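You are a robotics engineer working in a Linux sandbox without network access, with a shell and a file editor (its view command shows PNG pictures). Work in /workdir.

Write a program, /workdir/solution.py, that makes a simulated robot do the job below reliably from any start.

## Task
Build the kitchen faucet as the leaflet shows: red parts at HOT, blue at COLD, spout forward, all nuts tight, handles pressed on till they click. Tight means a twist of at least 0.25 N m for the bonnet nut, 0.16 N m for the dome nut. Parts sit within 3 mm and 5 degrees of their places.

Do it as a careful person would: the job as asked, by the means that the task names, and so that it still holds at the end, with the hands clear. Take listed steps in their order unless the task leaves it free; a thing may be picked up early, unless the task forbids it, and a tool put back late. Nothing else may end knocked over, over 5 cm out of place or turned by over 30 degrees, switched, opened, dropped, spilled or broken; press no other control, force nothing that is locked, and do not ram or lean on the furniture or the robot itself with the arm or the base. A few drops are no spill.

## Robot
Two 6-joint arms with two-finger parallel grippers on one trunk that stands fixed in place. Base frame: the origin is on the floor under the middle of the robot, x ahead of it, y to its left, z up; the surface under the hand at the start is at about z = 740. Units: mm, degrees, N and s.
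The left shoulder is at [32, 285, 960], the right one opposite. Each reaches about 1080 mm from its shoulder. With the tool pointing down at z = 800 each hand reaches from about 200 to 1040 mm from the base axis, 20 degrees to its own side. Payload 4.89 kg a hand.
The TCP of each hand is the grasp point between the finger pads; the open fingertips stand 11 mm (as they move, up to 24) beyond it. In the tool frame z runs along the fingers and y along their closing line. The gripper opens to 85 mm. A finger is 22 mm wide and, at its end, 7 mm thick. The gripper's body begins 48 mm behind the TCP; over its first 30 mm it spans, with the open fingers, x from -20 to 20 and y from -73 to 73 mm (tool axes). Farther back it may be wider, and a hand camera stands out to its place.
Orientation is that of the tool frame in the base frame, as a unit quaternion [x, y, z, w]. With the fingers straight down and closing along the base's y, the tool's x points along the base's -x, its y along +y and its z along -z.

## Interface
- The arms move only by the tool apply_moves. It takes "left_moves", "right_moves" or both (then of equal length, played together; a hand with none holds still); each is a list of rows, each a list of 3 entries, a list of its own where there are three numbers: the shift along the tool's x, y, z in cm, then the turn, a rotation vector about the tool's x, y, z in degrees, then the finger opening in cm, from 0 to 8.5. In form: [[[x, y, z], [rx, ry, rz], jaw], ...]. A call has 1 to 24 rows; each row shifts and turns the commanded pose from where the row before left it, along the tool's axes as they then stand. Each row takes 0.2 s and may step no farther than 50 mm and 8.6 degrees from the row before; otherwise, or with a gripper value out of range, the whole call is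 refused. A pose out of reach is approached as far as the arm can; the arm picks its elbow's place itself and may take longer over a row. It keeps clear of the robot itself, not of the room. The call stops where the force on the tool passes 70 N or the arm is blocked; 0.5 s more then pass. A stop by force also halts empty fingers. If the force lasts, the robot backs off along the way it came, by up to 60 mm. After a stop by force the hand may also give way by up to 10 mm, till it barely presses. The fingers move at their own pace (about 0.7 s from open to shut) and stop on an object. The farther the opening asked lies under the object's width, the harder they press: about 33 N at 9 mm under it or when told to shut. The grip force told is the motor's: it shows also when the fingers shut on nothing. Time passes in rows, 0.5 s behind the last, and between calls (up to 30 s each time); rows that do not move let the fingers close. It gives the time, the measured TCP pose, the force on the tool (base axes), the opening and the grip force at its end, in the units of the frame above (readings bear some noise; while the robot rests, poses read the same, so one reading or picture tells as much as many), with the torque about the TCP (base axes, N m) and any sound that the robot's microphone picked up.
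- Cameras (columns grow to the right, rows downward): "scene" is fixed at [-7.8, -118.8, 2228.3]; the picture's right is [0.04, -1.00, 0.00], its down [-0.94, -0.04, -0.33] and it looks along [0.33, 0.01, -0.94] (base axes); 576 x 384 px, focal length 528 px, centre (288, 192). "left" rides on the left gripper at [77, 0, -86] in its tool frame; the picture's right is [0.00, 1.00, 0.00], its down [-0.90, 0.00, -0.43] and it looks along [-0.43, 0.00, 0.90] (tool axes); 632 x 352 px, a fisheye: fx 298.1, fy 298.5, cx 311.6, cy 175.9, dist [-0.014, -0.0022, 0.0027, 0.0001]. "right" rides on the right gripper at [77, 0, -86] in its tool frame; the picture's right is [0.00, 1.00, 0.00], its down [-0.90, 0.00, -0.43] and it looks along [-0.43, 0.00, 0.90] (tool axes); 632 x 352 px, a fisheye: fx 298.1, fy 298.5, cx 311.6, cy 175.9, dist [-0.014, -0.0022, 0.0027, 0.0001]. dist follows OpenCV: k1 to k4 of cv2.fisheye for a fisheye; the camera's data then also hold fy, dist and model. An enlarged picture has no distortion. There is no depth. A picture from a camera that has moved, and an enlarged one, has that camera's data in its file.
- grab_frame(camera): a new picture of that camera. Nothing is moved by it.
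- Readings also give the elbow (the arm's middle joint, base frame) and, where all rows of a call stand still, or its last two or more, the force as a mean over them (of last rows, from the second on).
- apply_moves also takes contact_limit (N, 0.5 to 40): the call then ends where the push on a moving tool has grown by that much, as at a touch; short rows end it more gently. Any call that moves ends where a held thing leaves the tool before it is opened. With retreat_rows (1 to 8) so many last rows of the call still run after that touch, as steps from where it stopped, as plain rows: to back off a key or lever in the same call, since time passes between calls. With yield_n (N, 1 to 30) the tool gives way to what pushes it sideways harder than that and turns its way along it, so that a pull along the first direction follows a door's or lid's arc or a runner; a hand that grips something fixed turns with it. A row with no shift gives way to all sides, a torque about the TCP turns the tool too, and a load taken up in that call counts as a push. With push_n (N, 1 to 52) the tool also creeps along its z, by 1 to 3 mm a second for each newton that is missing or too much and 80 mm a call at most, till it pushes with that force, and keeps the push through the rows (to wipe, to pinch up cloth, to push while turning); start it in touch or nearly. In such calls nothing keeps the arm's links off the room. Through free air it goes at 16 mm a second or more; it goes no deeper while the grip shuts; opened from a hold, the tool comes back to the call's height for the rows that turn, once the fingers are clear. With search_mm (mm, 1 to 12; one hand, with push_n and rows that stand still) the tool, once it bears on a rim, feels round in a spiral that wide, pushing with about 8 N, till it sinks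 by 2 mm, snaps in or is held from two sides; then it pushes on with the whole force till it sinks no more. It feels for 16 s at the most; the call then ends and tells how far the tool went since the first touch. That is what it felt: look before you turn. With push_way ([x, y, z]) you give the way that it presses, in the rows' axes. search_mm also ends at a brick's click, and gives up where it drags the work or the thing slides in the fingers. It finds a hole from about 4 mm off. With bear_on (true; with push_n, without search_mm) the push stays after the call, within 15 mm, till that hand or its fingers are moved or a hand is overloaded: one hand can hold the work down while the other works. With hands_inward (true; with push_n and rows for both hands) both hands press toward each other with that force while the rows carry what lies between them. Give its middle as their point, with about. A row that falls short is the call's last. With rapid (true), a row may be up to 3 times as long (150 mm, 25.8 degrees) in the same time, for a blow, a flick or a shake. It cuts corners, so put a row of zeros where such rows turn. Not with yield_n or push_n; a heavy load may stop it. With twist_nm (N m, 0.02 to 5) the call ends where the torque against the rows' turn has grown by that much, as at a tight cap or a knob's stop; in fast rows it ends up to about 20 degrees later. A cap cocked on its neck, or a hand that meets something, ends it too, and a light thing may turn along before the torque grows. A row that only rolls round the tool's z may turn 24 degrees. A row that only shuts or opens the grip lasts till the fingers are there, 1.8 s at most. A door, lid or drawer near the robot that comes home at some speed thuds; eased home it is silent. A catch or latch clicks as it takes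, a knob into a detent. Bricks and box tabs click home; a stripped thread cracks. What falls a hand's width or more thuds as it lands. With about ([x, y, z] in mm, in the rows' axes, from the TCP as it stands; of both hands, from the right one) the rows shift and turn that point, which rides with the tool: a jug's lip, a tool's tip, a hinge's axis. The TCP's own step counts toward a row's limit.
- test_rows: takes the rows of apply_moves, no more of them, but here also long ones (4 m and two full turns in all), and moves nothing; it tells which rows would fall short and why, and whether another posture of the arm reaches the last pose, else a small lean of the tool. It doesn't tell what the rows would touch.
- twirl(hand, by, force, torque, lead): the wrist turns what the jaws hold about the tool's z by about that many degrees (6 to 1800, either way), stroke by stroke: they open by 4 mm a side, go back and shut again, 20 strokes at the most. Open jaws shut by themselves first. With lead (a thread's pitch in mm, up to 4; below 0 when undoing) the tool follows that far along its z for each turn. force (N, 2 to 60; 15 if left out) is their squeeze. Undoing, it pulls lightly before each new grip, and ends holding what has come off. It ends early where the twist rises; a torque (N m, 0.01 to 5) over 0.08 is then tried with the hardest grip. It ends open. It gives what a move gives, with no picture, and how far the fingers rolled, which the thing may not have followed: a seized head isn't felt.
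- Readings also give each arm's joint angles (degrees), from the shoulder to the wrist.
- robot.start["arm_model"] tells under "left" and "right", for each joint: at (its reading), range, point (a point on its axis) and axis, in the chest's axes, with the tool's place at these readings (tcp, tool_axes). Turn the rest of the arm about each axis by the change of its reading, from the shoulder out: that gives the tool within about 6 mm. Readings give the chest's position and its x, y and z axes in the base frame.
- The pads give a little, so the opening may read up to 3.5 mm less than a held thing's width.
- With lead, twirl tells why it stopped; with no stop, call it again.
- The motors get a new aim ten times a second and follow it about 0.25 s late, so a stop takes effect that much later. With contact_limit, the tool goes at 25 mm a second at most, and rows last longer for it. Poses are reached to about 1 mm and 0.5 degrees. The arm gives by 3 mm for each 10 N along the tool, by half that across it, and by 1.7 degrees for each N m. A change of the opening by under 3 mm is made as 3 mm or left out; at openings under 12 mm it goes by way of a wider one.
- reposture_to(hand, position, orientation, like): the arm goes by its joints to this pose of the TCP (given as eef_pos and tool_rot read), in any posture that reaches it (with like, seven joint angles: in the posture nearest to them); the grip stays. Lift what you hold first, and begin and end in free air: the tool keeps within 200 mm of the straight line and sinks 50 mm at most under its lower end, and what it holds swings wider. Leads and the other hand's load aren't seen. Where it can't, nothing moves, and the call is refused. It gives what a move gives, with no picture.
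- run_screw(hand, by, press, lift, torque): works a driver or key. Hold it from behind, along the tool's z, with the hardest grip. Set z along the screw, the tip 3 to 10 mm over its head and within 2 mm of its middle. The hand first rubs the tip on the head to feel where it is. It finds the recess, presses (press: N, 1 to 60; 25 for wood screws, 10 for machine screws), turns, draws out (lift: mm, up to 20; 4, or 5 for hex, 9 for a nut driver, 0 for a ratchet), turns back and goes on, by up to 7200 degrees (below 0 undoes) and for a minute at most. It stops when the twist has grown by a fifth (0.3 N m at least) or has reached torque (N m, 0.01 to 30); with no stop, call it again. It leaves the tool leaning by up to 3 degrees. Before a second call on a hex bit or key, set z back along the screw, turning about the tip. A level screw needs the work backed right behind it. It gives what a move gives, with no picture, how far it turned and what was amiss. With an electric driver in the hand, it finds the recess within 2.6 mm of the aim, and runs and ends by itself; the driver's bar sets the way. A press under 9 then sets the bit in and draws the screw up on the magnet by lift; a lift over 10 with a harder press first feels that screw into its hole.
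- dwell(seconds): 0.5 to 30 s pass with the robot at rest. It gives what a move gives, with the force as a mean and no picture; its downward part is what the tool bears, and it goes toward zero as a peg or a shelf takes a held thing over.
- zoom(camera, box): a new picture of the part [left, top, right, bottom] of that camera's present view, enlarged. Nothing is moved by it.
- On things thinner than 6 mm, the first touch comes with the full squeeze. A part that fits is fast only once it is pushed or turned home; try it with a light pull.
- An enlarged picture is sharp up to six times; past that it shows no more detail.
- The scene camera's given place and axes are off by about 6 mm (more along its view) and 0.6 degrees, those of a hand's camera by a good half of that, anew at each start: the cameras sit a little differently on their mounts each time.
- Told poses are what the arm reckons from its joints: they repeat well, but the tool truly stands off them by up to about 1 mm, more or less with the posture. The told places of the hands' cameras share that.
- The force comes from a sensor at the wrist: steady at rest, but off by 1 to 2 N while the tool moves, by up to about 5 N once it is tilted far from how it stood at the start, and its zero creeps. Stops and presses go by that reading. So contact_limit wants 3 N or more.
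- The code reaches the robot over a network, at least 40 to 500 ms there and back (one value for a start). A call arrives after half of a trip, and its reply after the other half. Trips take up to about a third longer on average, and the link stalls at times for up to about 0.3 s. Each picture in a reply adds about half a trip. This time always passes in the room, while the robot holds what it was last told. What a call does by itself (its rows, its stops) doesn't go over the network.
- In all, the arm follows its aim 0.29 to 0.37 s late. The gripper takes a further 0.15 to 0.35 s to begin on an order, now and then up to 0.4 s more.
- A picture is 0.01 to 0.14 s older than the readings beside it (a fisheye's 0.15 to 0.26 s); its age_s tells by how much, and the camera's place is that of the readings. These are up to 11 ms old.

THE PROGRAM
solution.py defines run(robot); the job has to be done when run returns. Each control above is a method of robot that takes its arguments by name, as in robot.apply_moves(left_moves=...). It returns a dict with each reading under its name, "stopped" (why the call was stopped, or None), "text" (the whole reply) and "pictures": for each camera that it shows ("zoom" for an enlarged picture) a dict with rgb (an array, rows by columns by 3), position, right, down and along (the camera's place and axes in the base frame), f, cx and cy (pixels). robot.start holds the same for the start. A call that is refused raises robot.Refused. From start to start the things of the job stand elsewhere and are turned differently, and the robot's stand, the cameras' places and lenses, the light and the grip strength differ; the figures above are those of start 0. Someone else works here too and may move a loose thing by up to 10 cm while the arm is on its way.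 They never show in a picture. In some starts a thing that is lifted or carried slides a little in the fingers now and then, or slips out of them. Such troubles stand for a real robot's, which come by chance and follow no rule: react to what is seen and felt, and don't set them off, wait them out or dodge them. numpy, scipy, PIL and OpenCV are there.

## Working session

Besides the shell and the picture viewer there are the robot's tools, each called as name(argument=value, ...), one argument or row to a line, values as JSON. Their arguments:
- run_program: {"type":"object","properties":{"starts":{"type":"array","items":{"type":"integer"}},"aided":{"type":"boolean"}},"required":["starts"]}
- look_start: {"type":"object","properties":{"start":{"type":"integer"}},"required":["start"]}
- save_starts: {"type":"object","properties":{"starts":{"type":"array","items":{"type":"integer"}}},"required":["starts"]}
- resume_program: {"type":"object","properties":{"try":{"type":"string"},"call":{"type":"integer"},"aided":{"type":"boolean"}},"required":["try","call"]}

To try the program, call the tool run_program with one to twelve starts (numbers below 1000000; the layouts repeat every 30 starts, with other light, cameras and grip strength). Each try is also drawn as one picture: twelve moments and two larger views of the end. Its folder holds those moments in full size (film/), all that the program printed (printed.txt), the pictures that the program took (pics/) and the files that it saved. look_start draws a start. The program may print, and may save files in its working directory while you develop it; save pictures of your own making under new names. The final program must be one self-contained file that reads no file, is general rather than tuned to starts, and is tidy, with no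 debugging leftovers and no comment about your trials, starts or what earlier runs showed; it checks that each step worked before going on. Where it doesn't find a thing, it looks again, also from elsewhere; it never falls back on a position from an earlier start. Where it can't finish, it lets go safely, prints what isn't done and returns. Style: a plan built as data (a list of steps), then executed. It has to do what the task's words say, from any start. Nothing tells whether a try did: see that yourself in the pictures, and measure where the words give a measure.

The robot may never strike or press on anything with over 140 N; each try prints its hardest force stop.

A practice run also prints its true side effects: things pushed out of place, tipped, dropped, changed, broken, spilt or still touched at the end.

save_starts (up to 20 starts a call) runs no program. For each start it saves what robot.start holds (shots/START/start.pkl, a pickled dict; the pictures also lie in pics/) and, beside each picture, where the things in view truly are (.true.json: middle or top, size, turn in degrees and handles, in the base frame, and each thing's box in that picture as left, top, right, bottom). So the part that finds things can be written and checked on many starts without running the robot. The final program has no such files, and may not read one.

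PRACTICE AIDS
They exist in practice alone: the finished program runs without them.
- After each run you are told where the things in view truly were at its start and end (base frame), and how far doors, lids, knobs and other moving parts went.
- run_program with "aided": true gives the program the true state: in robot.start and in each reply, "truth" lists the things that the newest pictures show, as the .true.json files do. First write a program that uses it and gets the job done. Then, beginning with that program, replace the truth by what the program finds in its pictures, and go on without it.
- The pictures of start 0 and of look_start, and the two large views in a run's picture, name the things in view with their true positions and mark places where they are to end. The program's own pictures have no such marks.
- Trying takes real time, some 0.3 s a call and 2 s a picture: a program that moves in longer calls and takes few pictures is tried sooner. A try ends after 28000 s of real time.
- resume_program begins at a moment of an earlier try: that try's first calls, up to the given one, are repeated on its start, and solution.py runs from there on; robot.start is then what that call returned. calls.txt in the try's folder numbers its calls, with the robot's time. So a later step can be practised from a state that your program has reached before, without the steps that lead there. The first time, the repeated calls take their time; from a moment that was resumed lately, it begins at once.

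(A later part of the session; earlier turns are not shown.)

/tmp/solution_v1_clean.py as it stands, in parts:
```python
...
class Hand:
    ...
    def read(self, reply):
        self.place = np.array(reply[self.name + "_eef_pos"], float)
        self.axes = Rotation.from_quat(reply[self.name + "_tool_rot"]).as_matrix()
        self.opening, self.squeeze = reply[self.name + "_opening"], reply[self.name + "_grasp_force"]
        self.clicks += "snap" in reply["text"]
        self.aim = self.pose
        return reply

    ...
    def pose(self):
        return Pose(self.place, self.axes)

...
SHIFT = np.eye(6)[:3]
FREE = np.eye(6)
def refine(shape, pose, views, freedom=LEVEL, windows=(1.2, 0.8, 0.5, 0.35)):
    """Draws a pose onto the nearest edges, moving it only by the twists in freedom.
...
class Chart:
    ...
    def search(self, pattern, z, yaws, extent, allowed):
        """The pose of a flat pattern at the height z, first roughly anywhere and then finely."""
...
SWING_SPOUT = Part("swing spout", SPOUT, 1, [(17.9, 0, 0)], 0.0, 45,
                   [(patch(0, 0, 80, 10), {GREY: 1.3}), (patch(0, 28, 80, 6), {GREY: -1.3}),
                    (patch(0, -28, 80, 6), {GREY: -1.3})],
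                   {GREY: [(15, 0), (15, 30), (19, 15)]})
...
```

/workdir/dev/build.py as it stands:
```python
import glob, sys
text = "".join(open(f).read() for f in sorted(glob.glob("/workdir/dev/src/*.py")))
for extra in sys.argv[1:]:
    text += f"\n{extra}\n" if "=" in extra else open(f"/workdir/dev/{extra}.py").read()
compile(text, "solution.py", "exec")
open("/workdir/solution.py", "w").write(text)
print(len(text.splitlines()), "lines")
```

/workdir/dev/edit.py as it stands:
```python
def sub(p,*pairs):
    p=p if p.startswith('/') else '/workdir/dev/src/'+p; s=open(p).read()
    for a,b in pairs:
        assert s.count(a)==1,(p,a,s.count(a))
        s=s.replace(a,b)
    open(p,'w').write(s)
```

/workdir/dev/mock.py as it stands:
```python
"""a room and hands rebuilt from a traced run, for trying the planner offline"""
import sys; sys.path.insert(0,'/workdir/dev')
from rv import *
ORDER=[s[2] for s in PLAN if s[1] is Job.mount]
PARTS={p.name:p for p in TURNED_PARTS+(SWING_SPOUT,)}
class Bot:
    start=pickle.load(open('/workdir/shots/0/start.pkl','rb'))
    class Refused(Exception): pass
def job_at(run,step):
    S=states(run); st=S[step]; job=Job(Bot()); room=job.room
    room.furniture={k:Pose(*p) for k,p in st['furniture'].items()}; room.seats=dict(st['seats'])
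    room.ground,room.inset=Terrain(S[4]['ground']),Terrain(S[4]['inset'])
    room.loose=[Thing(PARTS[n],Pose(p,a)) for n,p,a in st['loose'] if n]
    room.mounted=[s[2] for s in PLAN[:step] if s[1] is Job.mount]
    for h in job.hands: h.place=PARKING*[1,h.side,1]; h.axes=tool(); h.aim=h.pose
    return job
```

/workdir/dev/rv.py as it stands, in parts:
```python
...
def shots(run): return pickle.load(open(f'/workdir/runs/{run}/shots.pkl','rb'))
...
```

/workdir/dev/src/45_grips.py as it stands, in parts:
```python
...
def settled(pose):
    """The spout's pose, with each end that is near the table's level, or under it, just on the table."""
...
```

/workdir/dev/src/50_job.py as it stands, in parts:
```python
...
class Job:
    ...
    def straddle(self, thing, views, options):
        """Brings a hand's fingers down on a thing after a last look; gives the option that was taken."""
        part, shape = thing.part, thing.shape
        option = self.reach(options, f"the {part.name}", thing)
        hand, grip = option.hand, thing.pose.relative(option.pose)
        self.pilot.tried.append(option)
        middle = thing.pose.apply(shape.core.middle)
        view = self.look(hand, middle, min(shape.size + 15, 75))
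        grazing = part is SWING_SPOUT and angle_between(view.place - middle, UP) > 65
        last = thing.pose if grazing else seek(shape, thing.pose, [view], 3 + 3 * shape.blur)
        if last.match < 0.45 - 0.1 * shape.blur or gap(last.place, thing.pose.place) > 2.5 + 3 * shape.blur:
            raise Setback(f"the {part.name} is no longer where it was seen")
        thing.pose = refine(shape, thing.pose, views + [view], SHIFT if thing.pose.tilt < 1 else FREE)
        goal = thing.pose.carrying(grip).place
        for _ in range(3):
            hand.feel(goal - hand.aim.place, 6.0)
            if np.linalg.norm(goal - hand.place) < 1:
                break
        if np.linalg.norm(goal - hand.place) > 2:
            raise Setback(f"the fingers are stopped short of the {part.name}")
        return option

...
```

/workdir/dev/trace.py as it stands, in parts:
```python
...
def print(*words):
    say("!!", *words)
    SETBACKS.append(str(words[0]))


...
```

View /tmp/t.png

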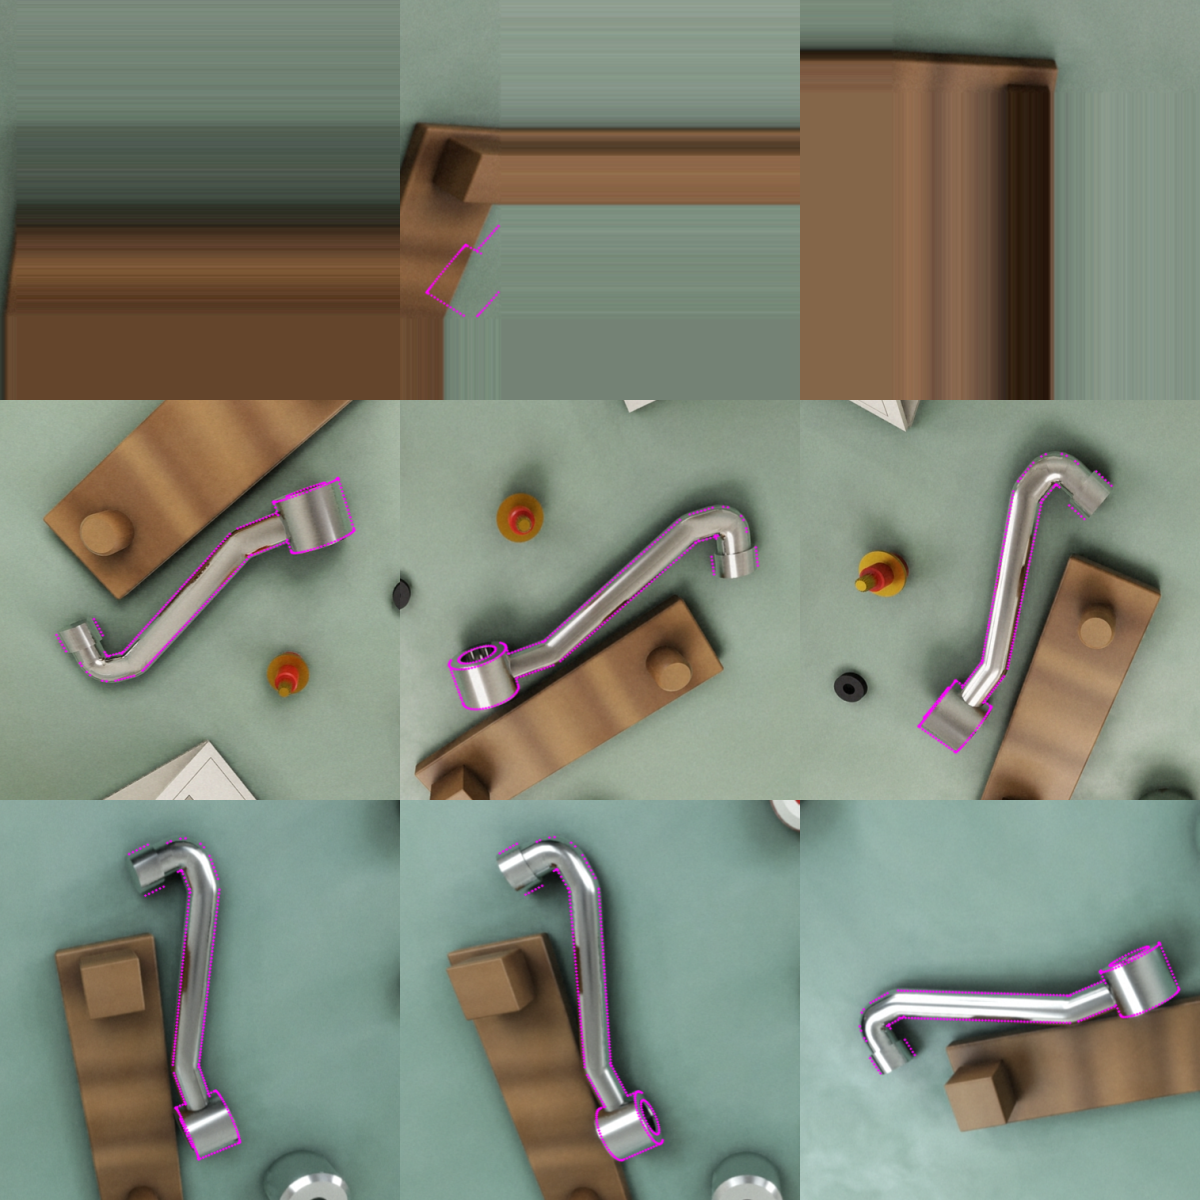

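```bash
cd /workdir; python3 - <<'E'
import sys; sys.path.insert(0,'/workdir/dev')
from cv import *
import re,collections
rows=[]
for f in sorted(glob.glob('runs/03[0-9]_*/log.txt')+glob.glob('runs/02[4-9]_*/log.txt')):
    run=f.split('/')[1]; L=open(f).read().split('\n'); on=False
    try: S=shots(run)
    except Exception: continue
    for i,l in enumerate(L):
        if '==' in l: on='mount the swing' in l
        if on and '  straddle' in l and i+1<len(L):
            rest=L[i+1:i+14]; g=[x for x in rest[:2] if ' grasp ' in x]
            if not g: continue
            out='?'
            for x in rest:
                if 'LET FALL' in x: out='forced'; break
                if 'slipped' in x: out='SLIP'; break
                if 'set down' in x or ' seat ' in x: out='ok'; break
            held=np.array([float(a) for a in re.search(r'held \[([^\]]*)\]',g[0]).group(1).split()])
            slant=int(re.search(r'slant (\d+)',g[0]).group(1)); tilt=float(re.search(r'tilt ([\d.]+) m',l).group(1))
            tool_z=float(re.search(r'tool \[([^\]]*)\]',l).group(1).split()[2]); tt=int(re.search(r'tilt (\d+) jaw',l).group(1))
            rows.append((run,out,slant,round(tilt),tt,held.round().tolist(),tool_z))
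c=collections.Counter((r[2]>20,r[1]) for r in rows); print(sorted(c.items()))
for r in rows:
    if r[1]=='SLIP' or (r[2]>20 and abs(r[5][0])<45): print(r)
E
grep -c 'stopped short of the swing' runs/03[0-9]_*/log.txt | grep -v ':0'
```

```text
[((False, 'SLIP'), 4), ((False, 'forced'), 31), ((False, 'ok'), 84), ((True, '?'), 1), ((True, 'SLIP'), 2), ((True, 'ok'), 59)]
('024_start66', 'ok', 60, 88, 28, [31.0, -11.0, 26.0], 775.1)
('024_start66', 'ok', 60, 90, 30, [33.0, -11.0, 28.0], 775.1)
('025_start69', 'SLIP', 53, 96, 43, [-29.0, -11.0, 31.0], 775.2)
('025_start69', 'ok', 51, 90, 39, [32.0, 10.0, 31.0], 772.7)
('026_start126', 'ok', 52, 90, 39, [32.0, -10.0, 31.0], 773.8)
('026_start75', 'SLIP', 1, 12, 12, [60.0, 0.0, 40.0], 769.1)
('026_start78', 'SLIP', 1, 13, 13, [70.0, -0.0, 44.0], 770.5)
('026_start99', 'ok', 51, 96, 45, [-30.0, -11.0, 32.0], 773.9)
('027_start107', 'ok', 70, 90, 22, [-34.0, 11.0, 27.0], 773.5)
('027_start107', 'ok', 49, 91, 42, [32.0, -10.0, 33.0], 773.4)
('027_start108', 'ok', 50, 91, 41, [32.0, -10.0, 31.0], 773.0)
('027_start129', 'ok', 51, 95, 44, [-32.0, -11.0, 32.0], 773.6)
('028_start121', 'ok', 80, 88, 18, [-31.0, -12.0, 24.0], 807.2)
('028_start121', 'ok', 81, 90, 16, [-32.0, -12.0, 23.0], 771.1)
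('028_start122', 'ok', 49, 92, 42, [-31.0, 10.0, 30.0], 772.8)
('028_start123', 'SLIP', 0, 11, 12, [60.0, 0.0, 40.0], 770.5)
('028_start125', '?', 140, 175, 42, [-37.0, 9.0, 6.0], 813.5)
('034_start51', 'ok', 52, 90, 39, [-31.0, 10.0, 31.0], 772.5)
('034_start54', 'ok', 62, 97, 35, [32.0, 12.0, 24.0], 775.4)
('034_start54', 'ok', 71, 92, 21, [33.0, 13.0, 25.0], 774.4)
('034_start54', 'ok', 81, 92, 12, [33.0, 13.0, 18.0], 769.1)
('034_start54', 'ok', 80, 92, 15, [-38.0, -13.0, 23.0], 772.1)
('035_start84', 'ok', 62, 97, 35, [31.0, 12.0, 26.0], 777.2)
('036_start174', 'ok', 62, 96, 34, [33.0, 12.0, 23.0], 775.0)
('039_start219', 'ok', 51, 95, 44, [-32.0, -11.0, 31.0], 773.5)
('039_start241', 'SLIP', 1, 12, 12, [60.0, 0.0, 38.0], 770.0)
('039_start241', 'ok', 50, 91, 42, [-32.0, 10.0, 29.0], 771.8)
('039_start244', 'ok', 81, 91, 11, [-35.0, -16.0, 23.0], 776.2)
('039_start249', 'SLIP', 52, 94, 42, [-28.0, -10.0, 29.0], 774.4)
('039_start261', 'ok', 89, 99, 10, [32.0, -13.0, 20.0], 780.4)
('039_start261', 'ok', 49, 92, 43, [33.0, -9.0, 31.0], 772.9)
runs/035_start85/log.txt:1
runs/039_start241/log.txt:2
runs/039_start246/log.txt:1
```

```bash
cd /workdir; python3 - <<'E'
import sys; sys.path.insert(0,'dev')
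from edit import sub
sub('50_job.py',
('''        thing.pose = refine(shape, thing.pose, views + [view], SHIFT if thing.pose.tilt < 1 else FREE)
''','''        last = refine(shape, thing.pose, views + [view], SHIFT if thing.pose.tilt < 1 else FREE)
        thing.pose = settled(last) if part is SWING_SPOUT else last
'''))
E
rm -rf /tmp/src_bak14; cp -r dev/src /tmp/src_bak14; python3 dev/build.py trace drop2 ATTEMPTS=5
```

```text
2139 lines
```

run_program(
  starts=[279,276,272,277,282,286,288,299],
  aided=true,
)

```text
start 279: the program ran to its end; ended at 4081 s after 2294 calls; force stops 0; side effects: none; picture: runs/040_start279/film.png
truly, at the start (base frame, mm): faucet body middle [474.0, 16.0, 789.0], turned -92.0 degrees; seat washer middle [490.0, 333.0, 743.0], turned -170.0 degrees; hot cartridge middle [345.0, -60.0, 763.0], turned -168.0 degrees; valve cover middle [535.0, 243.0, 758.0], turned -124.0 degrees; seat washer middle [481.0, -187.0, 743.0], turned 8.0 degrees; cold cartridge middle [299.0, 374.0, 763.0], turned -105.0 degrees; valve cover middle [545.0, -279.0, 758.0], turned 65.0 degrees; slip ring middle [270.0, 142.0, 757.0], turned -90.0 degrees; swing spout middle [406.0, -370.0, 755.0], turned 137.0 degrees; slip ring middle [269.0, 72.0, 757.0], turned -90.0 degrees; bonnet nut middle [407.0, 289.0, 747.0], turned -112.0 degrees; hot handle middle [289.0, -245.0, 753.0], turned -83.0 degrees; bonnet nut middle [394.0, -217.0, 747.0], turned 150.0 degrees; cold handle middle [251.0, 309.0, 753.0], turned -119.0 degrees; dome nut middle [342.0, 454.0, 751.0], turned 163.0 degrees; spout rest middle [475.0, -410.0, 763.0], turned -80.0 degrees
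truly, at the end (base frame, mm): faucet body middle [474.0, 16.0, 789.0], turned -92.0 degrees; seat washer middle [478.0, 116.0, 797.0], turned 151.0 degrees; hot cartridge middle [477.0, 115.0, 823.0], turned -154.0 degrees; valve cover middle [477.0, 116.0, 808.0], turned -146.0 degrees; seat washer middle [470.0, -85.0, 797.0], turned 34.0 degrees; cold cartridge middle [470.0, -84.0, 823.0], turned -167.0 degrees; valve cover middle [471.0, -84.0, 808.0], turned 64.0 degrees; slip ring middle [474.0, 15.0, 827.0], turned -92.0 degrees; swing spout middle [394.0, 21.0, 829.0], turned -94.0 degrees; slip ring middle [474.0, 15.0, 792.0], turned -107.0 degrees; bonnet nut middle [478.0, 116.0, 812.0], turned -141.0 degrees; hot handle middle [477.0, 115.0, 845.0], turned -47.0 degrees; bonnet nut middle [470.0, -84.0, 812.0], turned -116.0 degrees; cold handle middle [470.0, -84.0, 845.0], turned -158.0 degrees; dome nut middle [804.0, 297.0, 757.0], turned 168.0 degrees; spout rest middle [475.0, -412.0, 763.0], turned -80.0 degrees
14 setbacks; Not done: mount the dome nut at POST; tighten the dome nut a; real 5447 cpu 1321 MB 530

start 276: the program ran to its end; ended at 1630 s after 949 calls; force stops 0; side effects: none; picture: runs/040_start276/film.png
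truly, at the start (base frame, mm): faucet body middle [735.0, 8.0, 789.0], turned -103.0 degrees; seat washer middle [529.0, -228.0, 743.0], turned -119.0 degrees; hot cartridge middle [842.0, -244.0, 763.0], turned -159.0 degrees; valve cover middle [710.0, 394.0, 758.0], turned 119.0 degrees; seat washer middle [752.0, -247.0, 743.0], turned -22.0 degrees; cold cartridge middle [544.0, 192.0, 763.0], turned -95.0 degrees; valve cover middle [766.0, -488.0, 758.0], turned 77.0 degrees; slip ring middle [555.0, 3.0, 757.0], turned -87.0 degrees; swing spout middle [859.0, -312.0, 755.0], turned 168.0 degrees; slip ring middle [559.0, -67.0, 757.0], turned -87.0 degrees; bonnet nut middle [701.0, 225.0, 747.0], turned -77.0 degrees; hot handle middle [606.0, -382.0, 753.0], turned -112.0 degrees; bonnet nut middle [603.0, -285.0, 747.0], turned -125.0 degrees; cold handle middle [602.0, 320.0, 753.0], turned -86.0 degrees; dome nut middle [777.0, 321.0, 751.0], turned -24.0 degrees; spout rest middle [805.0, -379.0, 763.0], turned -83.0 degrees
truly, at the end (base frame, mm): faucet body middle [735.0, 8.0, 789.0], turned -103.0 degrees; seat washer middle [758.0, 106.0, 797.0], turned -101.0 degrees; hot cartridge middle [758.0, 106.0, 823.0], turned -140.0 degrees; valve cover middle [759.0, 105.0, 808.0], turned 75.0 degrees; seat washer middle [713.0, -89.0, 797.0], turned 3.0 degrees; cold cartridge middle [713.0, -89.0, 823.0], turned -108.0 degrees; valve cover middle [714.0, -88.0, 808.0], turned -162.0 degrees; slip ring middle [736.0, 8.0, 792.0], turned -115.0 degrees; swing spout middle [658.0, 27.0, 830.0], turned -104.0 degrees; slip ring middle [736.0, 8.0, 827.0], turned -104.0 degrees; bonnet nut middle [758.0, 106.0, 812.0], turned -99.0 degrees;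 hot handle middle [758.0, 106.0, 845.0], turned -80.0 degrees; bonnet nut middle [713.0, -89.0, 812.0], turned -114.0 degrees; cold handle middle [713.0, -89.0, 845.0], turned -120.0 degrees; dome nut middle [735.0, 8.0, 840.0], turned -51.0 degrees
3 setbacks; The faucet is built.; real 2387 cpu 232 MB 481

start 272: the program ran to its end; ended at 1433 s after 851 calls; force stops 0; side effects: none; picture: runs/040_start272/film.png
truly, at the start (base frame, mm): faucet body middle [544.0, 71.0, 789.0], turned -90.0 degrees; seat washer middle [451.0, 328.0, 743.0], turned -144.0 degrees; hot cartridge middle [363.0, -111.0, 763.0], turned -33.0 degrees; valve cover middle [578.0, 297.0, 758.0], turned -60.0 degrees; seat washer middle [337.0, 176.0, 743.0], turned 167.0 degrees; cold cartridge middle [323.0, 334.0, 763.0], turned -50.0 degrees; valve cover middle [342.0, -179.0, 758.0], turned -32.0 degrees; slip ring middle [370.0, 99.0, 757.0], turned -101.0 degrees; swing spout middle [551.0, -338.0, 766.0], turned -113.0 degrees; slip ring middle [357.0, 31.0, 757.0], turned -101.0 degrees; bonnet nut middle [423.0, 240.0, 747.0], turned -98.0 degrees; hot handle middle [343.0, -343.0, 753.0], turned 12.0 degrees; bonnet nut middle [498.0, -156.0, 747.0], turned -80.0 degrees; cold handle middle [322.0, 263.0, 753.0], turned 76.0 degrees; dome nut middle [562.0, 466.0, 751.0], turned 76.0 degrees; spout rest middle [616.0, -275.0, 763.0], turned -84.0 degrees
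truly, at the end (base frame, mm): faucet body middle [544.0, 71.0, 789.0], turned -90.0 degrees; seat washer middle [544.0, -29.0, 797.0], turned 175.0 degrees; hot cartridge middle [544.0, 171.0, 823.0], turned -3.0 degrees; valve cover middle [543.0, 171.0, 808.0], turned -33.0 degrees; seat washer middle [543.0, 171.0, 797.0], turned 7.0 degrees; cold cartridge middle [543.0, -29.0, 823.0], turned -93.0 degrees; valve cover middle [544.0, -28.0, 808.0], turned -47.0 degrees; slip ring middle [544.0, 71.0, 792.0], turned -72.0 degrees; swing spout middle [464.0, 71.0, 830.0], turned -90.0 degrees; slip ring middle [543.0, 71.0, 827.0], turned -119.0 degrees; bonnet nut middle [544.0, 171.0, 812.0], turned -106.0 degrees; hot handle middle [544.0, 171.0, 845.0], turned 57.0 degrees; bonnet nut middle [544.0, -29.0, 812.0], turned -74.0 degrees; cold handle middle [543.0, -29.0, 845.0], turned 46.0 degrees; dome nut middle [544.0, 71.0, 840.0], turned 35.0 degrees
2 setbacks; The faucet is built.; real 2191 cpu 171 MB 475

start 277: the program ran to its end; ended at 2722 s after 1334 calls; force stops 0; side effects: none; picture: runs/040_start277/film.png
truly, at the start (base frame, mm): faucet body middle [499.0, 100.0, 789.0], turned -88.0 degrees; seat washer middle [299.0, 220.0, 748.0], turned -11.0 degrees; hot cartridge middle [226.0, -80.0, 763.0], turned -169.0 degrees; valve cover middle [639.0, 313.0, 758.0], turned -176.0 degrees; seat washer middle [366.0, 125.0, 747.0], turned 65.0 degrees; cold cartridge middle [314.0, 318.0, 763.0], turned 169.0 degrees; valve cover middle [537.0, -129.0, 758.0], turned 92.0 degrees; slip ring middle [326.0, 123.0, 757.0], turned -89.0 degrees; swing spout middle [527.0, -283.0, 783.0], turned 143.0 degrees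; slip ring middle [328.0, 53.0, 757.0], turned -89.0 degrees; bonnet nut middle [402.0, 329.0, 747.0], turned 52.0 degrees; hot handle middle [327.0, -96.0, 753.0], turned -173.0 degrees; bonnet nut middle [400.0, -109.0, 747.0], turned 49.0 degrees; cold handle middle [319.0, 414.0, 753.0], turned 6.0 degrees; dome nut middle [388.0, 526.0, 751.0], turned -58.0 degrees; leaflet middle [739.0, -5.0, 873.0], turned -90.0 degrees
truly, at the end (base frame, mm): faucet body middle [499.0, 100.0, 789.0], turned -88.0 degrees; seat washer middle [503.0, 0.0, 797.0], turned -72.0 degrees; hot cartridge middle [495.0, 200.0, 823.0], turned -122.0 degrees; valve cover middle [496.0, 200.0, 808.0], turned 172.0 degrees; seat washer middle [495.0, 200.0, 797.0], turned 73.0 degrees; cold cartridge middle [504.0, 1.0, 823.0], turned 127.0 degrees; valve cover middle [505.0, 0.0, 808.0], turned 124.0 degrees; slip ring middle [500.0, 100.0, 792.0], turned -83.0 degrees; swing spout middle [420.0, 96.0, 830.0], turned -87.0 degrees; slip ring middle [499.0, 100.0, 827.0], turned -96.0 degrees; bonnet nut middle [495.0, 200.0, 812.0], turned 21.0 degrees; hot handle middle [495.0, 200.0, 845.0], turned -140.0 degrees; bonnet nut middle [503.0, 0.0, 812.0], turned 41.0 degrees; cold handle middle [504.0, 1.0, 845.0], turned -52.0 degrees; dome nut middle [499.0, 100.0, 840.0], turned -115.0 degrees
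4 setbacks; The faucet is built.; real 4133 cpu 920 MB 473

start 282: the program ran to its end; ended at 3156 s after 1633 calls; force stops 0; side effects: none; picture: runs/040_start282/film.png
truly, at the start (base frame, mm): faucet body middle [506.0, -44.0, 789.0], turned -99.0 degrees; seat washer middle [229.0, 275.0, 743.0], turned 38.0 degrees; hot cartridge middle [500.0, -350.0, 763.0], turned 94.0 degrees; valve cover middle [430.0, 207.0, 758.0], turned -88.0 degrees; seat washer middle [326.0, -100.0, 743.0], turned -128.0 degrees; cold cartridge middle [364.0, 89.0, 763.0], turned 146.0 degrees; valve cover middle [639.0, -258.0, 758.0], turned -3.0 degrees; slip ring middle [234.0, -43.0, 757.0], turned -89.0 degrees; swing spout middle [451.0, -518.0, 766.0], turned 107.0 degrees; slip ring middle [236.0, -113.0, 757.0], turned -89.0 degrees; bonnet nut middle [585.0, 193.0, 747.0], turned 140.0 degrees; hot handle middle [250.0, -320.0, 753.0], turned -73.0 degrees; bonnet nut middle [376.0, -302.0, 747.0], turned -86.0 degrees; cold handle middle [319.0, 155.0, 753.0], turned 6.0 degrees; dome nut middle [522.0, 306.0, 751.0], turned -22.0 degrees; spout rest middle [452.0, -435.0, 763.0], turned -90.0 degrees
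truly, at the end (base frame, mm): faucet body middle [506.0, -44.0, 789.0], turned -99.0 degrees; seat washer middle [490.0, -143.0, 797.0], turned -16.0 degrees; hot cartridge middle [523.0, 54.0, 823.0], turned -116.0 degrees; valve cover middle [523.0, 54.0, 808.0], turned -143.0 degrees; seat washer middle [522.0, 54.0, 797.0], turned -52.0 degrees; cold cartridge middle [490.0, -143.0, 823.0], turned 121.0 degrees; valve cover middle [490.0, -143.0, 808.0], turned 18.0 degrees; slip ring middle [507.0, -45.0, 792.0], turned -70.0 degrees; swing spout middle [428.0, -32.0, 830.0], turned -99.0 degrees; slip ring middle [506.0, -44.0, 827.0], turned -99.0 degrees; bonnet nut middle [523.0, 54.0, 812.0], turned 130.0 degrees; hot handle middle [523.0, 54.0, 845.0], turned -39.0 degrees; bonnet nut middle [490.0, -143.0, 812.0], turned -79.0 degrees; cold handle middle [490.0, -143.0, 845.0], turned -19.0 degrees; dome nut middle [506.0, -44.0, 840.0], turned -46.0 degrees; spout rest middle [453.0, -428.0, 763.0], turned -87.0 degrees
9 setbacks; The faucet is built.; real 4024 cpu 476 MB 496

start 286: the program ran to its end; ended at 4875 s after 2861 calls; force stops 0; side effects: fc slip1 is still touched; picture: runs/040_start286/film.png
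truly, at the start (base frame, mm): faucet body middle [487.0, 33.0, 789.0], turned -95.0 degrees; seat washer middle [343.0, -9.0, 743.0], turned -111.0 degrees; hot cartridge middle [241.0, -195.0, 763.0], turned -119.0 degrees; valve cover middle [503.0, 311.0, 758.0], turned -42.0 degrees; seat washer middle [259.0, 202.0, 743.0], turned 147.0 degrees; cold cartridge middle [430.0, 381.0, 763.0], turned -162.0 degrees; valve cover middle [351.0, -197.0, 758.0], turned -155.0 degrees; slip ring middle [265.0, 57.0, 757.0], turned -89.0 degrees; swing spout middle [455.0, -330.0, 766.0], turned 14.0 degrees; slip ring middle [267.0, -13.0, 757.0], turned -89.0 degrees; bonnet nut middle [410.0, 289.0, 747.0], turned -64.0 degrees; hot handle middle [345.0, -279.0, 753.0], turned 149.0 degrees; bonnet nut middle [526.0, -180.0, 747.0], turned -119.0 degrees; cold handle middle [266.0, 382.0, 753.0], turned 91.0 degrees; dome nut middle [571.0, 421.0, 751.0], turned -54.0 degrees; spout rest middle [506.0, -346.0, 763.0], turned -64.0 degrees
truly, at the end (base frame, mm): faucet body middle [487.0, 33.0, 789.0], turned -95.0 degrees; seat washer middle [479.0, -66.0, 797.0], turned -16.0 degrees; hot cartridge middle [496.0, 133.0, 823.0], turned -93.0 degrees; valve cover middle [480.0, -67.0, 808.0], turned -98.0 degrees; seat washer middle [496.0, 133.0, 797.0], turned 148.0 degrees; cold cartridge middle [480.0, -66.0, 823.0], turned 149.0 degrees; valve cover middle [496.0, 134.0, 808.0], turned -130.0 degrees; slip ring middle [488.0, 33.0, 792.0], turned -80.0 degrees; swing spout middle [408.0, 38.0, 829.0], turned -94.0 degrees; slip ring middle [102.0, -16.0, 142.0], turned 16.0 degrees; bonnet nut middle [496.0, 133.0, 812.0], turned -87.0 degrees; hot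 handle middle [496.0, 133.0, 845.0], turned -122.0 degrees; bonnet nut middle [479.0, -67.0, 812.0], turned -10.0 degrees; cold handle middle [480.0, -66.0, 845.0], turned 31.0 degrees; dome nut middle [574.0, 423.0, 751.0], turned -54.0 degrees; spout rest middle [507.0, -347.0, 763.0], turned -65.0 degrees
16 setbacks; Not done: mount the slip ring at POST; mount the dome nut at; real 7275 cpu 1627 MB 534

start 288: the program ran to its end; ended at 2678 s after 1587 calls; force stops 0; side effects: none; picture: runs/040_start288/film.png
truly, at the start (base frame, mm): faucet body middle [526.0, 146.0, 789.0], turned -85.0 degrees; seat washer middle [396.0, 389.0, 743.0], turned 80.0 degrees; hot cartridge middle [543.0, -242.0, 763.0], turned -48.0 degrees; valve cover middle [433.0, 455.0, 758.0], turned 95.0 degrees; seat washer middle [324.0, -6.0, 743.0], turned 3.0 degrees; cold cartridge middle [393.0, 139.0, 763.0], turned 143.0 degrees; valve cover middle [382.0, -4.0, 758.0], turned 170.0 degrees; slip ring middle [256.0, 145.0, 757.0], turned -96.0 degrees; swing spout middle [484.0, -405.0, 766.0], turned 127.0 degrees; slip ring middle [249.0, 76.0, 757.0], turned -96.0 degrees; bonnet nut middle [368.0, 375.0, 747.0], turned 161.0 degrees; hot handle middle [292.0, -140.0, 753.0], turned 120.0 degrees; bonnet nut middle [505.0, -131.0, 747.0], turned -11.0 degrees; cold handle middle [336.0, 305.0, 753.0], turned -4.0 degrees; dome nut middle [282.0, 474.0, 751.0], turned -59.0 degrees; leaflet middle [746.0, 143.0, 873.0], turned -91.0 degrees
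truly, at the end (base frame, mm): faucet body middle [526.0, 146.0, 789.0], turned -85.0 degrees; seat washer middle [516.0, 246.0, 797.0], turned -70.0 degrees; hot cartridge middle [517.0, 246.0, 823.0], turned -12.0 degrees; valve cover middle [517.0, 245.0, 808.0], turned 25.0 degrees; seat washer middle [536.0, 47.0, 797.0], turned 29.0 degrees; cold cartridge middle [535.0, 47.0, 823.0], turned 108.0 degrees; valve cover middle [535.0, 46.0, 808.0], turned 175.0 degrees; slip ring middle [526.0, 146.0, 792.0], turned -79.0 degrees; swing spout middle [447.0, 139.0, 830.0], turned -84.0 degrees; slip ring middle [526.0, 147.0, 827.0], turned -114.0 degrees; bonnet nut middle [516.0, 246.0, 812.0], turned 114.0 degrees; hot handle middle [517.0, 246.0, 845.0], turned 140.0 degrees; bonnet nut middle [535.0, 47.0, 812.0], turned 0.0 degrees; cold handle middle [535.0, 47.0, 845.0], turned -42.0 degrees; dome nut middle [526.0, 146.0, 840.0], turned -116.0 degrees; spout rest middle [413.0, -320.0, 763.0], turned -88.0 degrees
12 setbacks; The faucet is built.; real 3821 cpu 453 MB 487

start 299: the program ran to its end; ended at 1654 s after 932 calls; force stops 0; side effects: none; picture: runs/040_start299/film.png
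truly, at the start (base frame, mm): faucet body middle [483.0, -73.0, 789.0], turned -85.0 degrees; seat washer middle [290.0, -48.0, 749.0], turned 3.0 degrees; hot cartridge middle [304.0, -436.0, 763.0], turned 78.0 degrees; valve cover middle [327.0, 338.0, 758.0], turned -170.0 degrees; seat washer middle [298.0, -260.0, 743.0], turned -33.0 degrees; cold cartridge middle [477.0, 148.0, 763.0], turned 55.0 degrees; valve cover middle [634.0, -316.0, 758.0], turned 165.0 degrees; slip ring middle [320.0, -79.0, 757.0], turned -88.0 degrees; swing spout middle [505.0, -534.0, 766.0], turned 120.0 degrees; slip ring middle [323.0, -149.0, 757.0], turned -88.0 degrees; bonnet nut middle [440.0, 240.0, 747.0], turned 156.0 degrees; hot handle middle [230.0, -272.0, 753.0], turned -80.0 degrees; bonnet nut middle [339.0, -321.0, 747.0], turned 54.0 degrees; cold handle middle [284.0, 258.0, 753.0], turned 78.0 degrees; dome nut middle [583.0, 266.0, 751.0], turned -37.0 degrees; spout rest middle [457.0, -480.0, 763.0], turned -65.0 degrees
truly, at the end (base frame, mm): faucet body middle [483.0, -73.0, 789.0], turned -85.0 degrees; seat washer middle [474.0, 27.0, 797.0], turned -2.0 degrees; hot cartridge middle [475.0, 27.0, 823.0], turned 143.0 degrees; valve cover middle [475.0, 27.0, 808.0], turned -45.0 degrees; seat washer middle [490.0, -172.0, 797.0], turned -33.0 degrees; cold cartridge middle [491.0, -172.0, 823.0], turned 32.0 degrees; valve cover middle [491.0, -172.0, 808.0], turned -177.0 degrees; slip ring middle [483.0, -72.0, 792.0], turned -92.0 degrees; swing spout middle [404.0, -78.0, 830.0], turned -86.0 degrees; slip ring middle [483.0, -73.0, 827.0], turned -146.0 degrees; bonnet nut middle [475.0, 27.0, 812.0], turned 120.0 degrees; hot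 handle middle [475.0, 27.0, 845.0], turned -59.0 degrees; bonnet nut middle [491.0, -172.0, 812.0], turned 68.0 degrees; cold handle middle [491.0, -172.0, 845.0], turned 38.0 degrees; dome nut middle [483.0, -73.0, 840.0], turned -78.0 degrees; spout rest middle [456.0, -477.0, 763.0], turned -66.0 degrees
3 setbacks; The faucet is built.; real 2499 cpu 256 MB 475
```

```bash
cd /workdir; ls runs | tail -20; ls dev; wc -l dev/src/*
```

```text
038_start222
038_start223
038_start224
038_start225
039_start219
039_start240
039_start241
039_start244
039_start246
039_start249
039_start261
039_start265
040_start272
040_start276
040_start277
040_start279
040_start282
040_start286
040_start288
040_start299
__pycache__
af.sh
build.py
core.py
cv.py
data.py
drop.py
drop2.py
drop3.py
edit.py
ends.py
lg.sh
lib0.py
lv.py
meas.py
mk_sp.py
mock.py
mount0.pkl
pairs.py
prep.py
rv.py
seats.py
sheet.py
short.py
src
t_25.py
t_body.py
t_bon.py
t_ch.py
t_ch2.py
t_ch3.py
t_ch4.py
t_ch5.py
t_ch6.py
t_circ.py
t_cov.py
t_cov2.py
t_cov3.py
t_fit.py
t_front.py
t_g.py
t_grain.py
t_grain2.py
t_grain3.py
t_kin.py
t_last.py
t_last2.py
t_last3.py
t_lie.py
t_lie2.py
t_meas.py
t_paint.py
t_prop.py
t_room.py
t_seat.py
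t_seat2.py
t_seek.py
t_side.py
t_side2.py
t_side3.py
t_side4.py
t_slips.py
t_sp.py
t_sp2.py
t_sp3.py
t_sp4.py
t_sp5.py
t_sp6.py
t_sp7.py
t_sp8.py
t_st.py
t_tip.py
t_up.py
t_up2.py
trace.py
two.sh
v_fit.py
  151 dev/src/00_head.py
  209 dev/src/10_hand.py
  221 dev/src/20_shapes.py
   26 dev/src/25_parts.py
  113 dev/src/28_chart.py
   45 dev/src/30_calib.py
  335 dev/src/35_room.py
  162 dev/src/40_motion.py
  191 dev/src/45_grips.py
  428 dev/src/50_job.py
   68 dev/src/60_plan.py
 1949 total
```

```bash
cd /workdir; ls -d runs/040*; grep -n '!!\|LET FALL\|Not done' runs/040_start279/log.txt | cut -c1-200 | tail -30
```

```text
runs/040_start272
runs/040_start276
runs/040_start277
runs/040_start279
runs/040_start282
runs/040_start286
runs/040_start288
runs/040_start299
89:[549s c281]   LET FALL bonnet nut row 8 [ 457.2 -106.7  858.9]
90:[551s c282] !! mount the bonnet nut at COLD: the bonnet nut slipped out of the right hand
135:[882s c441]   LET FALL valve cover row 6 [513.3 192.1 847.2]
136:[884s c442] !! mount the valve cover at HOT: the valve cover slipped out of the left hand
161:[1033s c546]   LET FALL valve cover row 9 [ 481.2 -113.7  860. ]
162:[1034s c547] !! mount the valve cover at COLD: the valve cover slipped out of the right hand
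187:[1181s c647]   LET FALL hot handle row 7 [ 356.  -115.9  799.4]
188:[1182s c648] !! mount the hot handle at HOT: the hot handle slipped out of the right hand
201:[1285s c719] !! mount the hot handle at HOT: the hot handle slipped out of the right hand
260:[1506s c879]   LET FALL cold handle row 14 [446.3  -4.1 851.8]
261:[1508s c880] !! mount the cold handle at COLD: the cold handle slipped out of the left hand
312:[1780s c1047] !! mount the swing spout at POST: the swing spout slipped out of the right hand
325:[1928s c1123] !! mount the swing spout at POST: the swing spout slipped out of the right hand
343:[2143s c1223]   LET FALL swing spout row 8 [ 515.  -178.9  863.1]
344:[2144s c1224] !! mount the swing spout at POST: the swing spout slipped out of the left hand
386:[2389s c1369]   LET FALL dome nut row 15 [449.4  97.3 872.8]
387:[2391s c1370] !! mount the dome nut at POST: the dome nut slipped out of the left hand
406:[2592s c1499] !! mount the dome nut at POST: the dome nut is no longer where it was seen
440:[2967s c1707] !! mount the dome nut at POST: the dome nut is no longer where it was seen
501:[3517s c1998] !! mount the dome nut at POST: no dome nut is found
562:[4066s c2289] !! mount the dome nut at POST: no dome nut is found
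563:[4081s c2294] !! Not done: mount the dome nut at POST; tighten the dome nut at POST; aim the spout forward; try that the dome nut has stayed tight; see that the spout has stayed forward
```

```bash
cd /workdir; sed -n 380,445p runs/040_start279/log.txt | cut -c1-190
```

```text
[2374s c1361]    fit [342.5 453.3 739.6] tilt 0.0 m 0.92 v379,380 
[2374s c1361]   inspect [342.5 453.3 739.6] tilt 0.0 m 0.92 true [342.0, 454.0, 751.0] tilt 0 
[2379s c1364]    last [342.5 453.4 739.6] tilt 0.0 m 0.96 moved 0.1 v381 
[2382s c1365]   straddle left [342.5 453.3 739.6] tilt 0.0 m 0.92 tool [345.1 451.3 766. ] yaw -45 tilt 10 jaw 50 v381 
[2384s c1367]   grasp open 36.0 held [-1.5 -0.7 26.6] m 0.83 slant 10 able ['left', 'right'] 
[2389s c1369]     heard: thud
[2389s c1369]   LET FALL dome nut row 15 [449.4  97.3 872.8]
[2391s c1370] !! mount the dome nut at POST: the dome nut slipped out of the left hand
[2442s c1414]   chart body[474.  14.]1.07 board[270. 106.]0.88 rest[ 476. -412.]0.90 leaflet[632.  64.]1.09 | dome_nut[422. 164.]0.53 
[2452s c1420]    sits? [474.4  14.6 823.8] tilt 0.0 m 0.11 raw 0.31 v395,396 
[2452s c1420]    sits? [472.    9.2 829.2] tilt 2.0 m 0.21 raw 0.31 v395,396 
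[2457s c1426]    fit [474.4  14.6 821.9] tilt 0.0 m 0.09 v397,398 
[2457s c1426]   inspect [443.7 -11.5 817.8] tilt 86.3 m 0.32 true [804.0, 297.0, 757.0] tilt 90 
[2457s c1426]   sits False true [804.0, 297.0, 757.0] tilt 90 
[2468s c1432]    fit [417.6 155.9 770.2] tilt 0.0 m 0.14 v399,400 
[2468s c1432]   inspect [422.6 182.2 782. ] tilt 82.4 m 0.23 true [804.0, 297.0, 757.0] tilt 90 
[2478s c1438]    fit [416.2 157.6 781.1] tilt 0.0 m 0.13 v401,402 
[2478s c1438]   inspect [413.3 117.7 797.2] tilt 103.0 m 0.27 true [804.0, 297.0, 757.0] tilt 90 (cpu 9)
[2533s c1477]   chart body[474.  14.]1.06 board[270. 106.]0.89 rest[ 476. -412.]0.89 leaflet[632.  64.]1.09 | dome_nut[422. 164.]0.50 
[2551s c1484]    fit [420.3 164.8 770.8] tilt 0.0 m 0.15 v415,416 
[2551s c1484]   inspect [404.7 159.7 772. ] tilt 91.8 m 0.29 true [804.0, 297.0, 757.0] tilt 90 
[2560s c1490]    fit [416.1 156.3 778.6] tilt 0.0 m 0.13 v417,418 
[2560s c1490]   inspect [397.9 119.7 792.6] tilt 83.2 m 0.36 true [804.0, 297.0, 757.0] tilt 90 (cpu 9)
[2574s c1496]    fit [447.7 105.1 791.7] tilt 0.0 m 0.22 v419,420 
[2574s c1496]   inspect [431.4 101.5 798.7] tilt 83.1 m 0.59 true [804.0, 297.0, 757.0] tilt 90 
[2592s c1499]    last [429.3 102.3 798.7] tilt 83.1 m 0.11 moved 2.3 v421 
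[2592s c1499] !! mount the dome nut at POST: the dome nut is no longer where it was seen
[2644s c1543]   chart body[476.  14.]1.06 board[270. 106.]0.87 rest[ 478. -410.]0.89 leaflet[634.  62.]1.11 | dome_nut[ 406. -126.]0.52 
[2655s c1549]    sits? [474.4  14.6 822.6] tilt 0.0 m 0.11 raw 0.31 v434,435 
[2655s c1549]    sits? [474.2  14.8 824.3] tilt 7.2 m 0.21 raw 0.34 v434,435 
[2659s c1555]    fit [474.1  14.8 823.4] tilt 9.3 m 0.23 v436,437 
[2659s c1555]   inspect [467.2  20.6 854.4] tilt 118.8 m 0.23 true [804.0, 297.0, 757.0] tilt 90 
[2659s c1555]   sits False true [804.0, 297.0, 757.0] tilt 90 (cpu 8)
[2671s c1561]    fit [ 404.2 -122.1  779.5] tilt 0.0 m 0.20 v438,439 
[2671s c1561]   inspect [ 395.7 -116.6  792.8] tilt 65.4 m 0.27 true [804.0, 297.0, 757.0] tilt 90 
[2681s c1567]    fit [ 403.2 -121.4  780.1] tilt 0.0 m 0.16 v440,441 
[2681s c1567]   inspect [390.2 -85.2 790.1] tilt 76.4 m 0.28 true [804.0, 297.0, 757.0] tilt 90 (cpu 9)
[2734s c1605]   chart body[474.  14.]1.07 board[270. 106.]0.87 rest[ 476. -412.]0.91 leaflet[632.  64.]1.09 | dome_nut[420. 164.]0.51 
[2751s c1612]    fit [421.9 160.5 775.6] tilt 0.0 m 0.14 v454,455 
[2751s c1612]   inspect [424.9 157.3 788.7] tilt 82.4 m 0.28 true [804.0, 297.0, 757.0] tilt 90 
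[2762s c1618]    fit [422.4 160.  772. ] tilt 0.0 m 0.18 v456,457 
[2762s c1618]   inspect [422.4 160.  772. ] tilt 0.0 m 0.18 true [804.0, 297.0, 757.0] tilt 90 (cpu 9)
[2776s c1624]    fit [469.3 109.6 787.6] tilt 0.0 m 0.37 v458,459 
[2776s c1624]   inspect [472.7 121.2 873.3] tilt 48.8 m 0.36 true [804.0, 297.0, 757.0] tilt 90 (cpu 21)
[2802s c1630]    fit [474.9  14.8 790.7] tilt 0.0 m 0.00 v460,461 
[2802s c1630]   inspect [468.5  13.7 831.2] tilt 16.0 m 0.31 true [804.0, 297.0, 757.0] tilt 90 (cpu 19)
[2825s c1636]    fit [463.6 -93.  782.9] tilt 0.0 m 0.00 v462,463 
[2825s c1636]   inspect [465.9 -78.1 858.1] tilt 29.5 m 0.31 true [804.0, 297.0, 757.0] tilt 90 (cpu 21)
[2890s c1673]   chart body[476.  16.]1.05 board[270. 106.]0.89 rest[ 476. -412.]0.89 leaflet[634.  62.]1.10 | dome_nut[418. 162.]0.51 
[2906s c1680]    fit [421.7 159.1 773.4] tilt 0.0 m 0.16 v476,477 
[2906s c1680]   inspect [422.7 159.2 769.7] tilt 12.6 m 0.26 true [804.0, 297.0, 757.0] tilt 90 
[2916s c1686]    fit [421.3 159.2 774.2] tilt 0.0 m 0.12 v478,479 
[2916s c1686]   inspect [434.8 125.9 792.9] tilt 90.7 m 0.27 true [804.0, 297.0, 757.0] tilt 90 (cpu 9)
[2930s c1692]    fit [448.2  -4.8 795.8] tilt 0.0 m 0.18 v480,481 
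[2930s c1692]   inspect [442.9  18.5 815.2] tilt 81.4 m 0.44 true [804.0, 297.0, 757.0] tilt 90 
[2941s c1698]    fit [452.7 -10.8 788.5] tilt 7.8 m 0.19 v482,483 
[2941s c1698]   inspect [481.1  12.4 834.7] tilt 29.8 m 0.31 true [804.0, 297.0, 757.0] tilt 90 (cpu 11)
[2956s c1704]    fit [452.7 -11.6 788.3] tilt 13.0 m 0.24 v484,485 
[2956s c1704]   inspect [464.9  26.2 854.2] tilt 84.3 m 0.62 true [804.0, 297.0, 757.0] tilt 90 
[2967s c1707]    last [467.1  26.9 854.2] tilt 84.3 m 0.23 moved 2.3 v486 
[2967s c1707] !! mount the dome nut at POST: the dome nut is no longer where it was seen
[3017s c1749]   chart body[474.  16.]1.05 board[270. 106.]0.89 rest[ 476. -412.]0.90 leaflet[632.  64.]1.09 | dome_nut[422. 162.]0.48 
[3028s c1755]    sits? [474.5  14.4 824.5] tilt 0.0 m 0.15 raw 0.32 v499,500 
[3028s c1755]    sits? [474.   14.3 822.5] tilt 11.0 m 0.29 raw 0.36 v499,500 
[3033s c1761]    fit [474.3  14.4 825.6] tilt 0.0 m 0.15 v501,502 
[3033s c1761]   inspect [467.2  11.  862.4] tilt 120.0 m 0.24 true [804.0, 297.0, 757.0] tilt 90 
```

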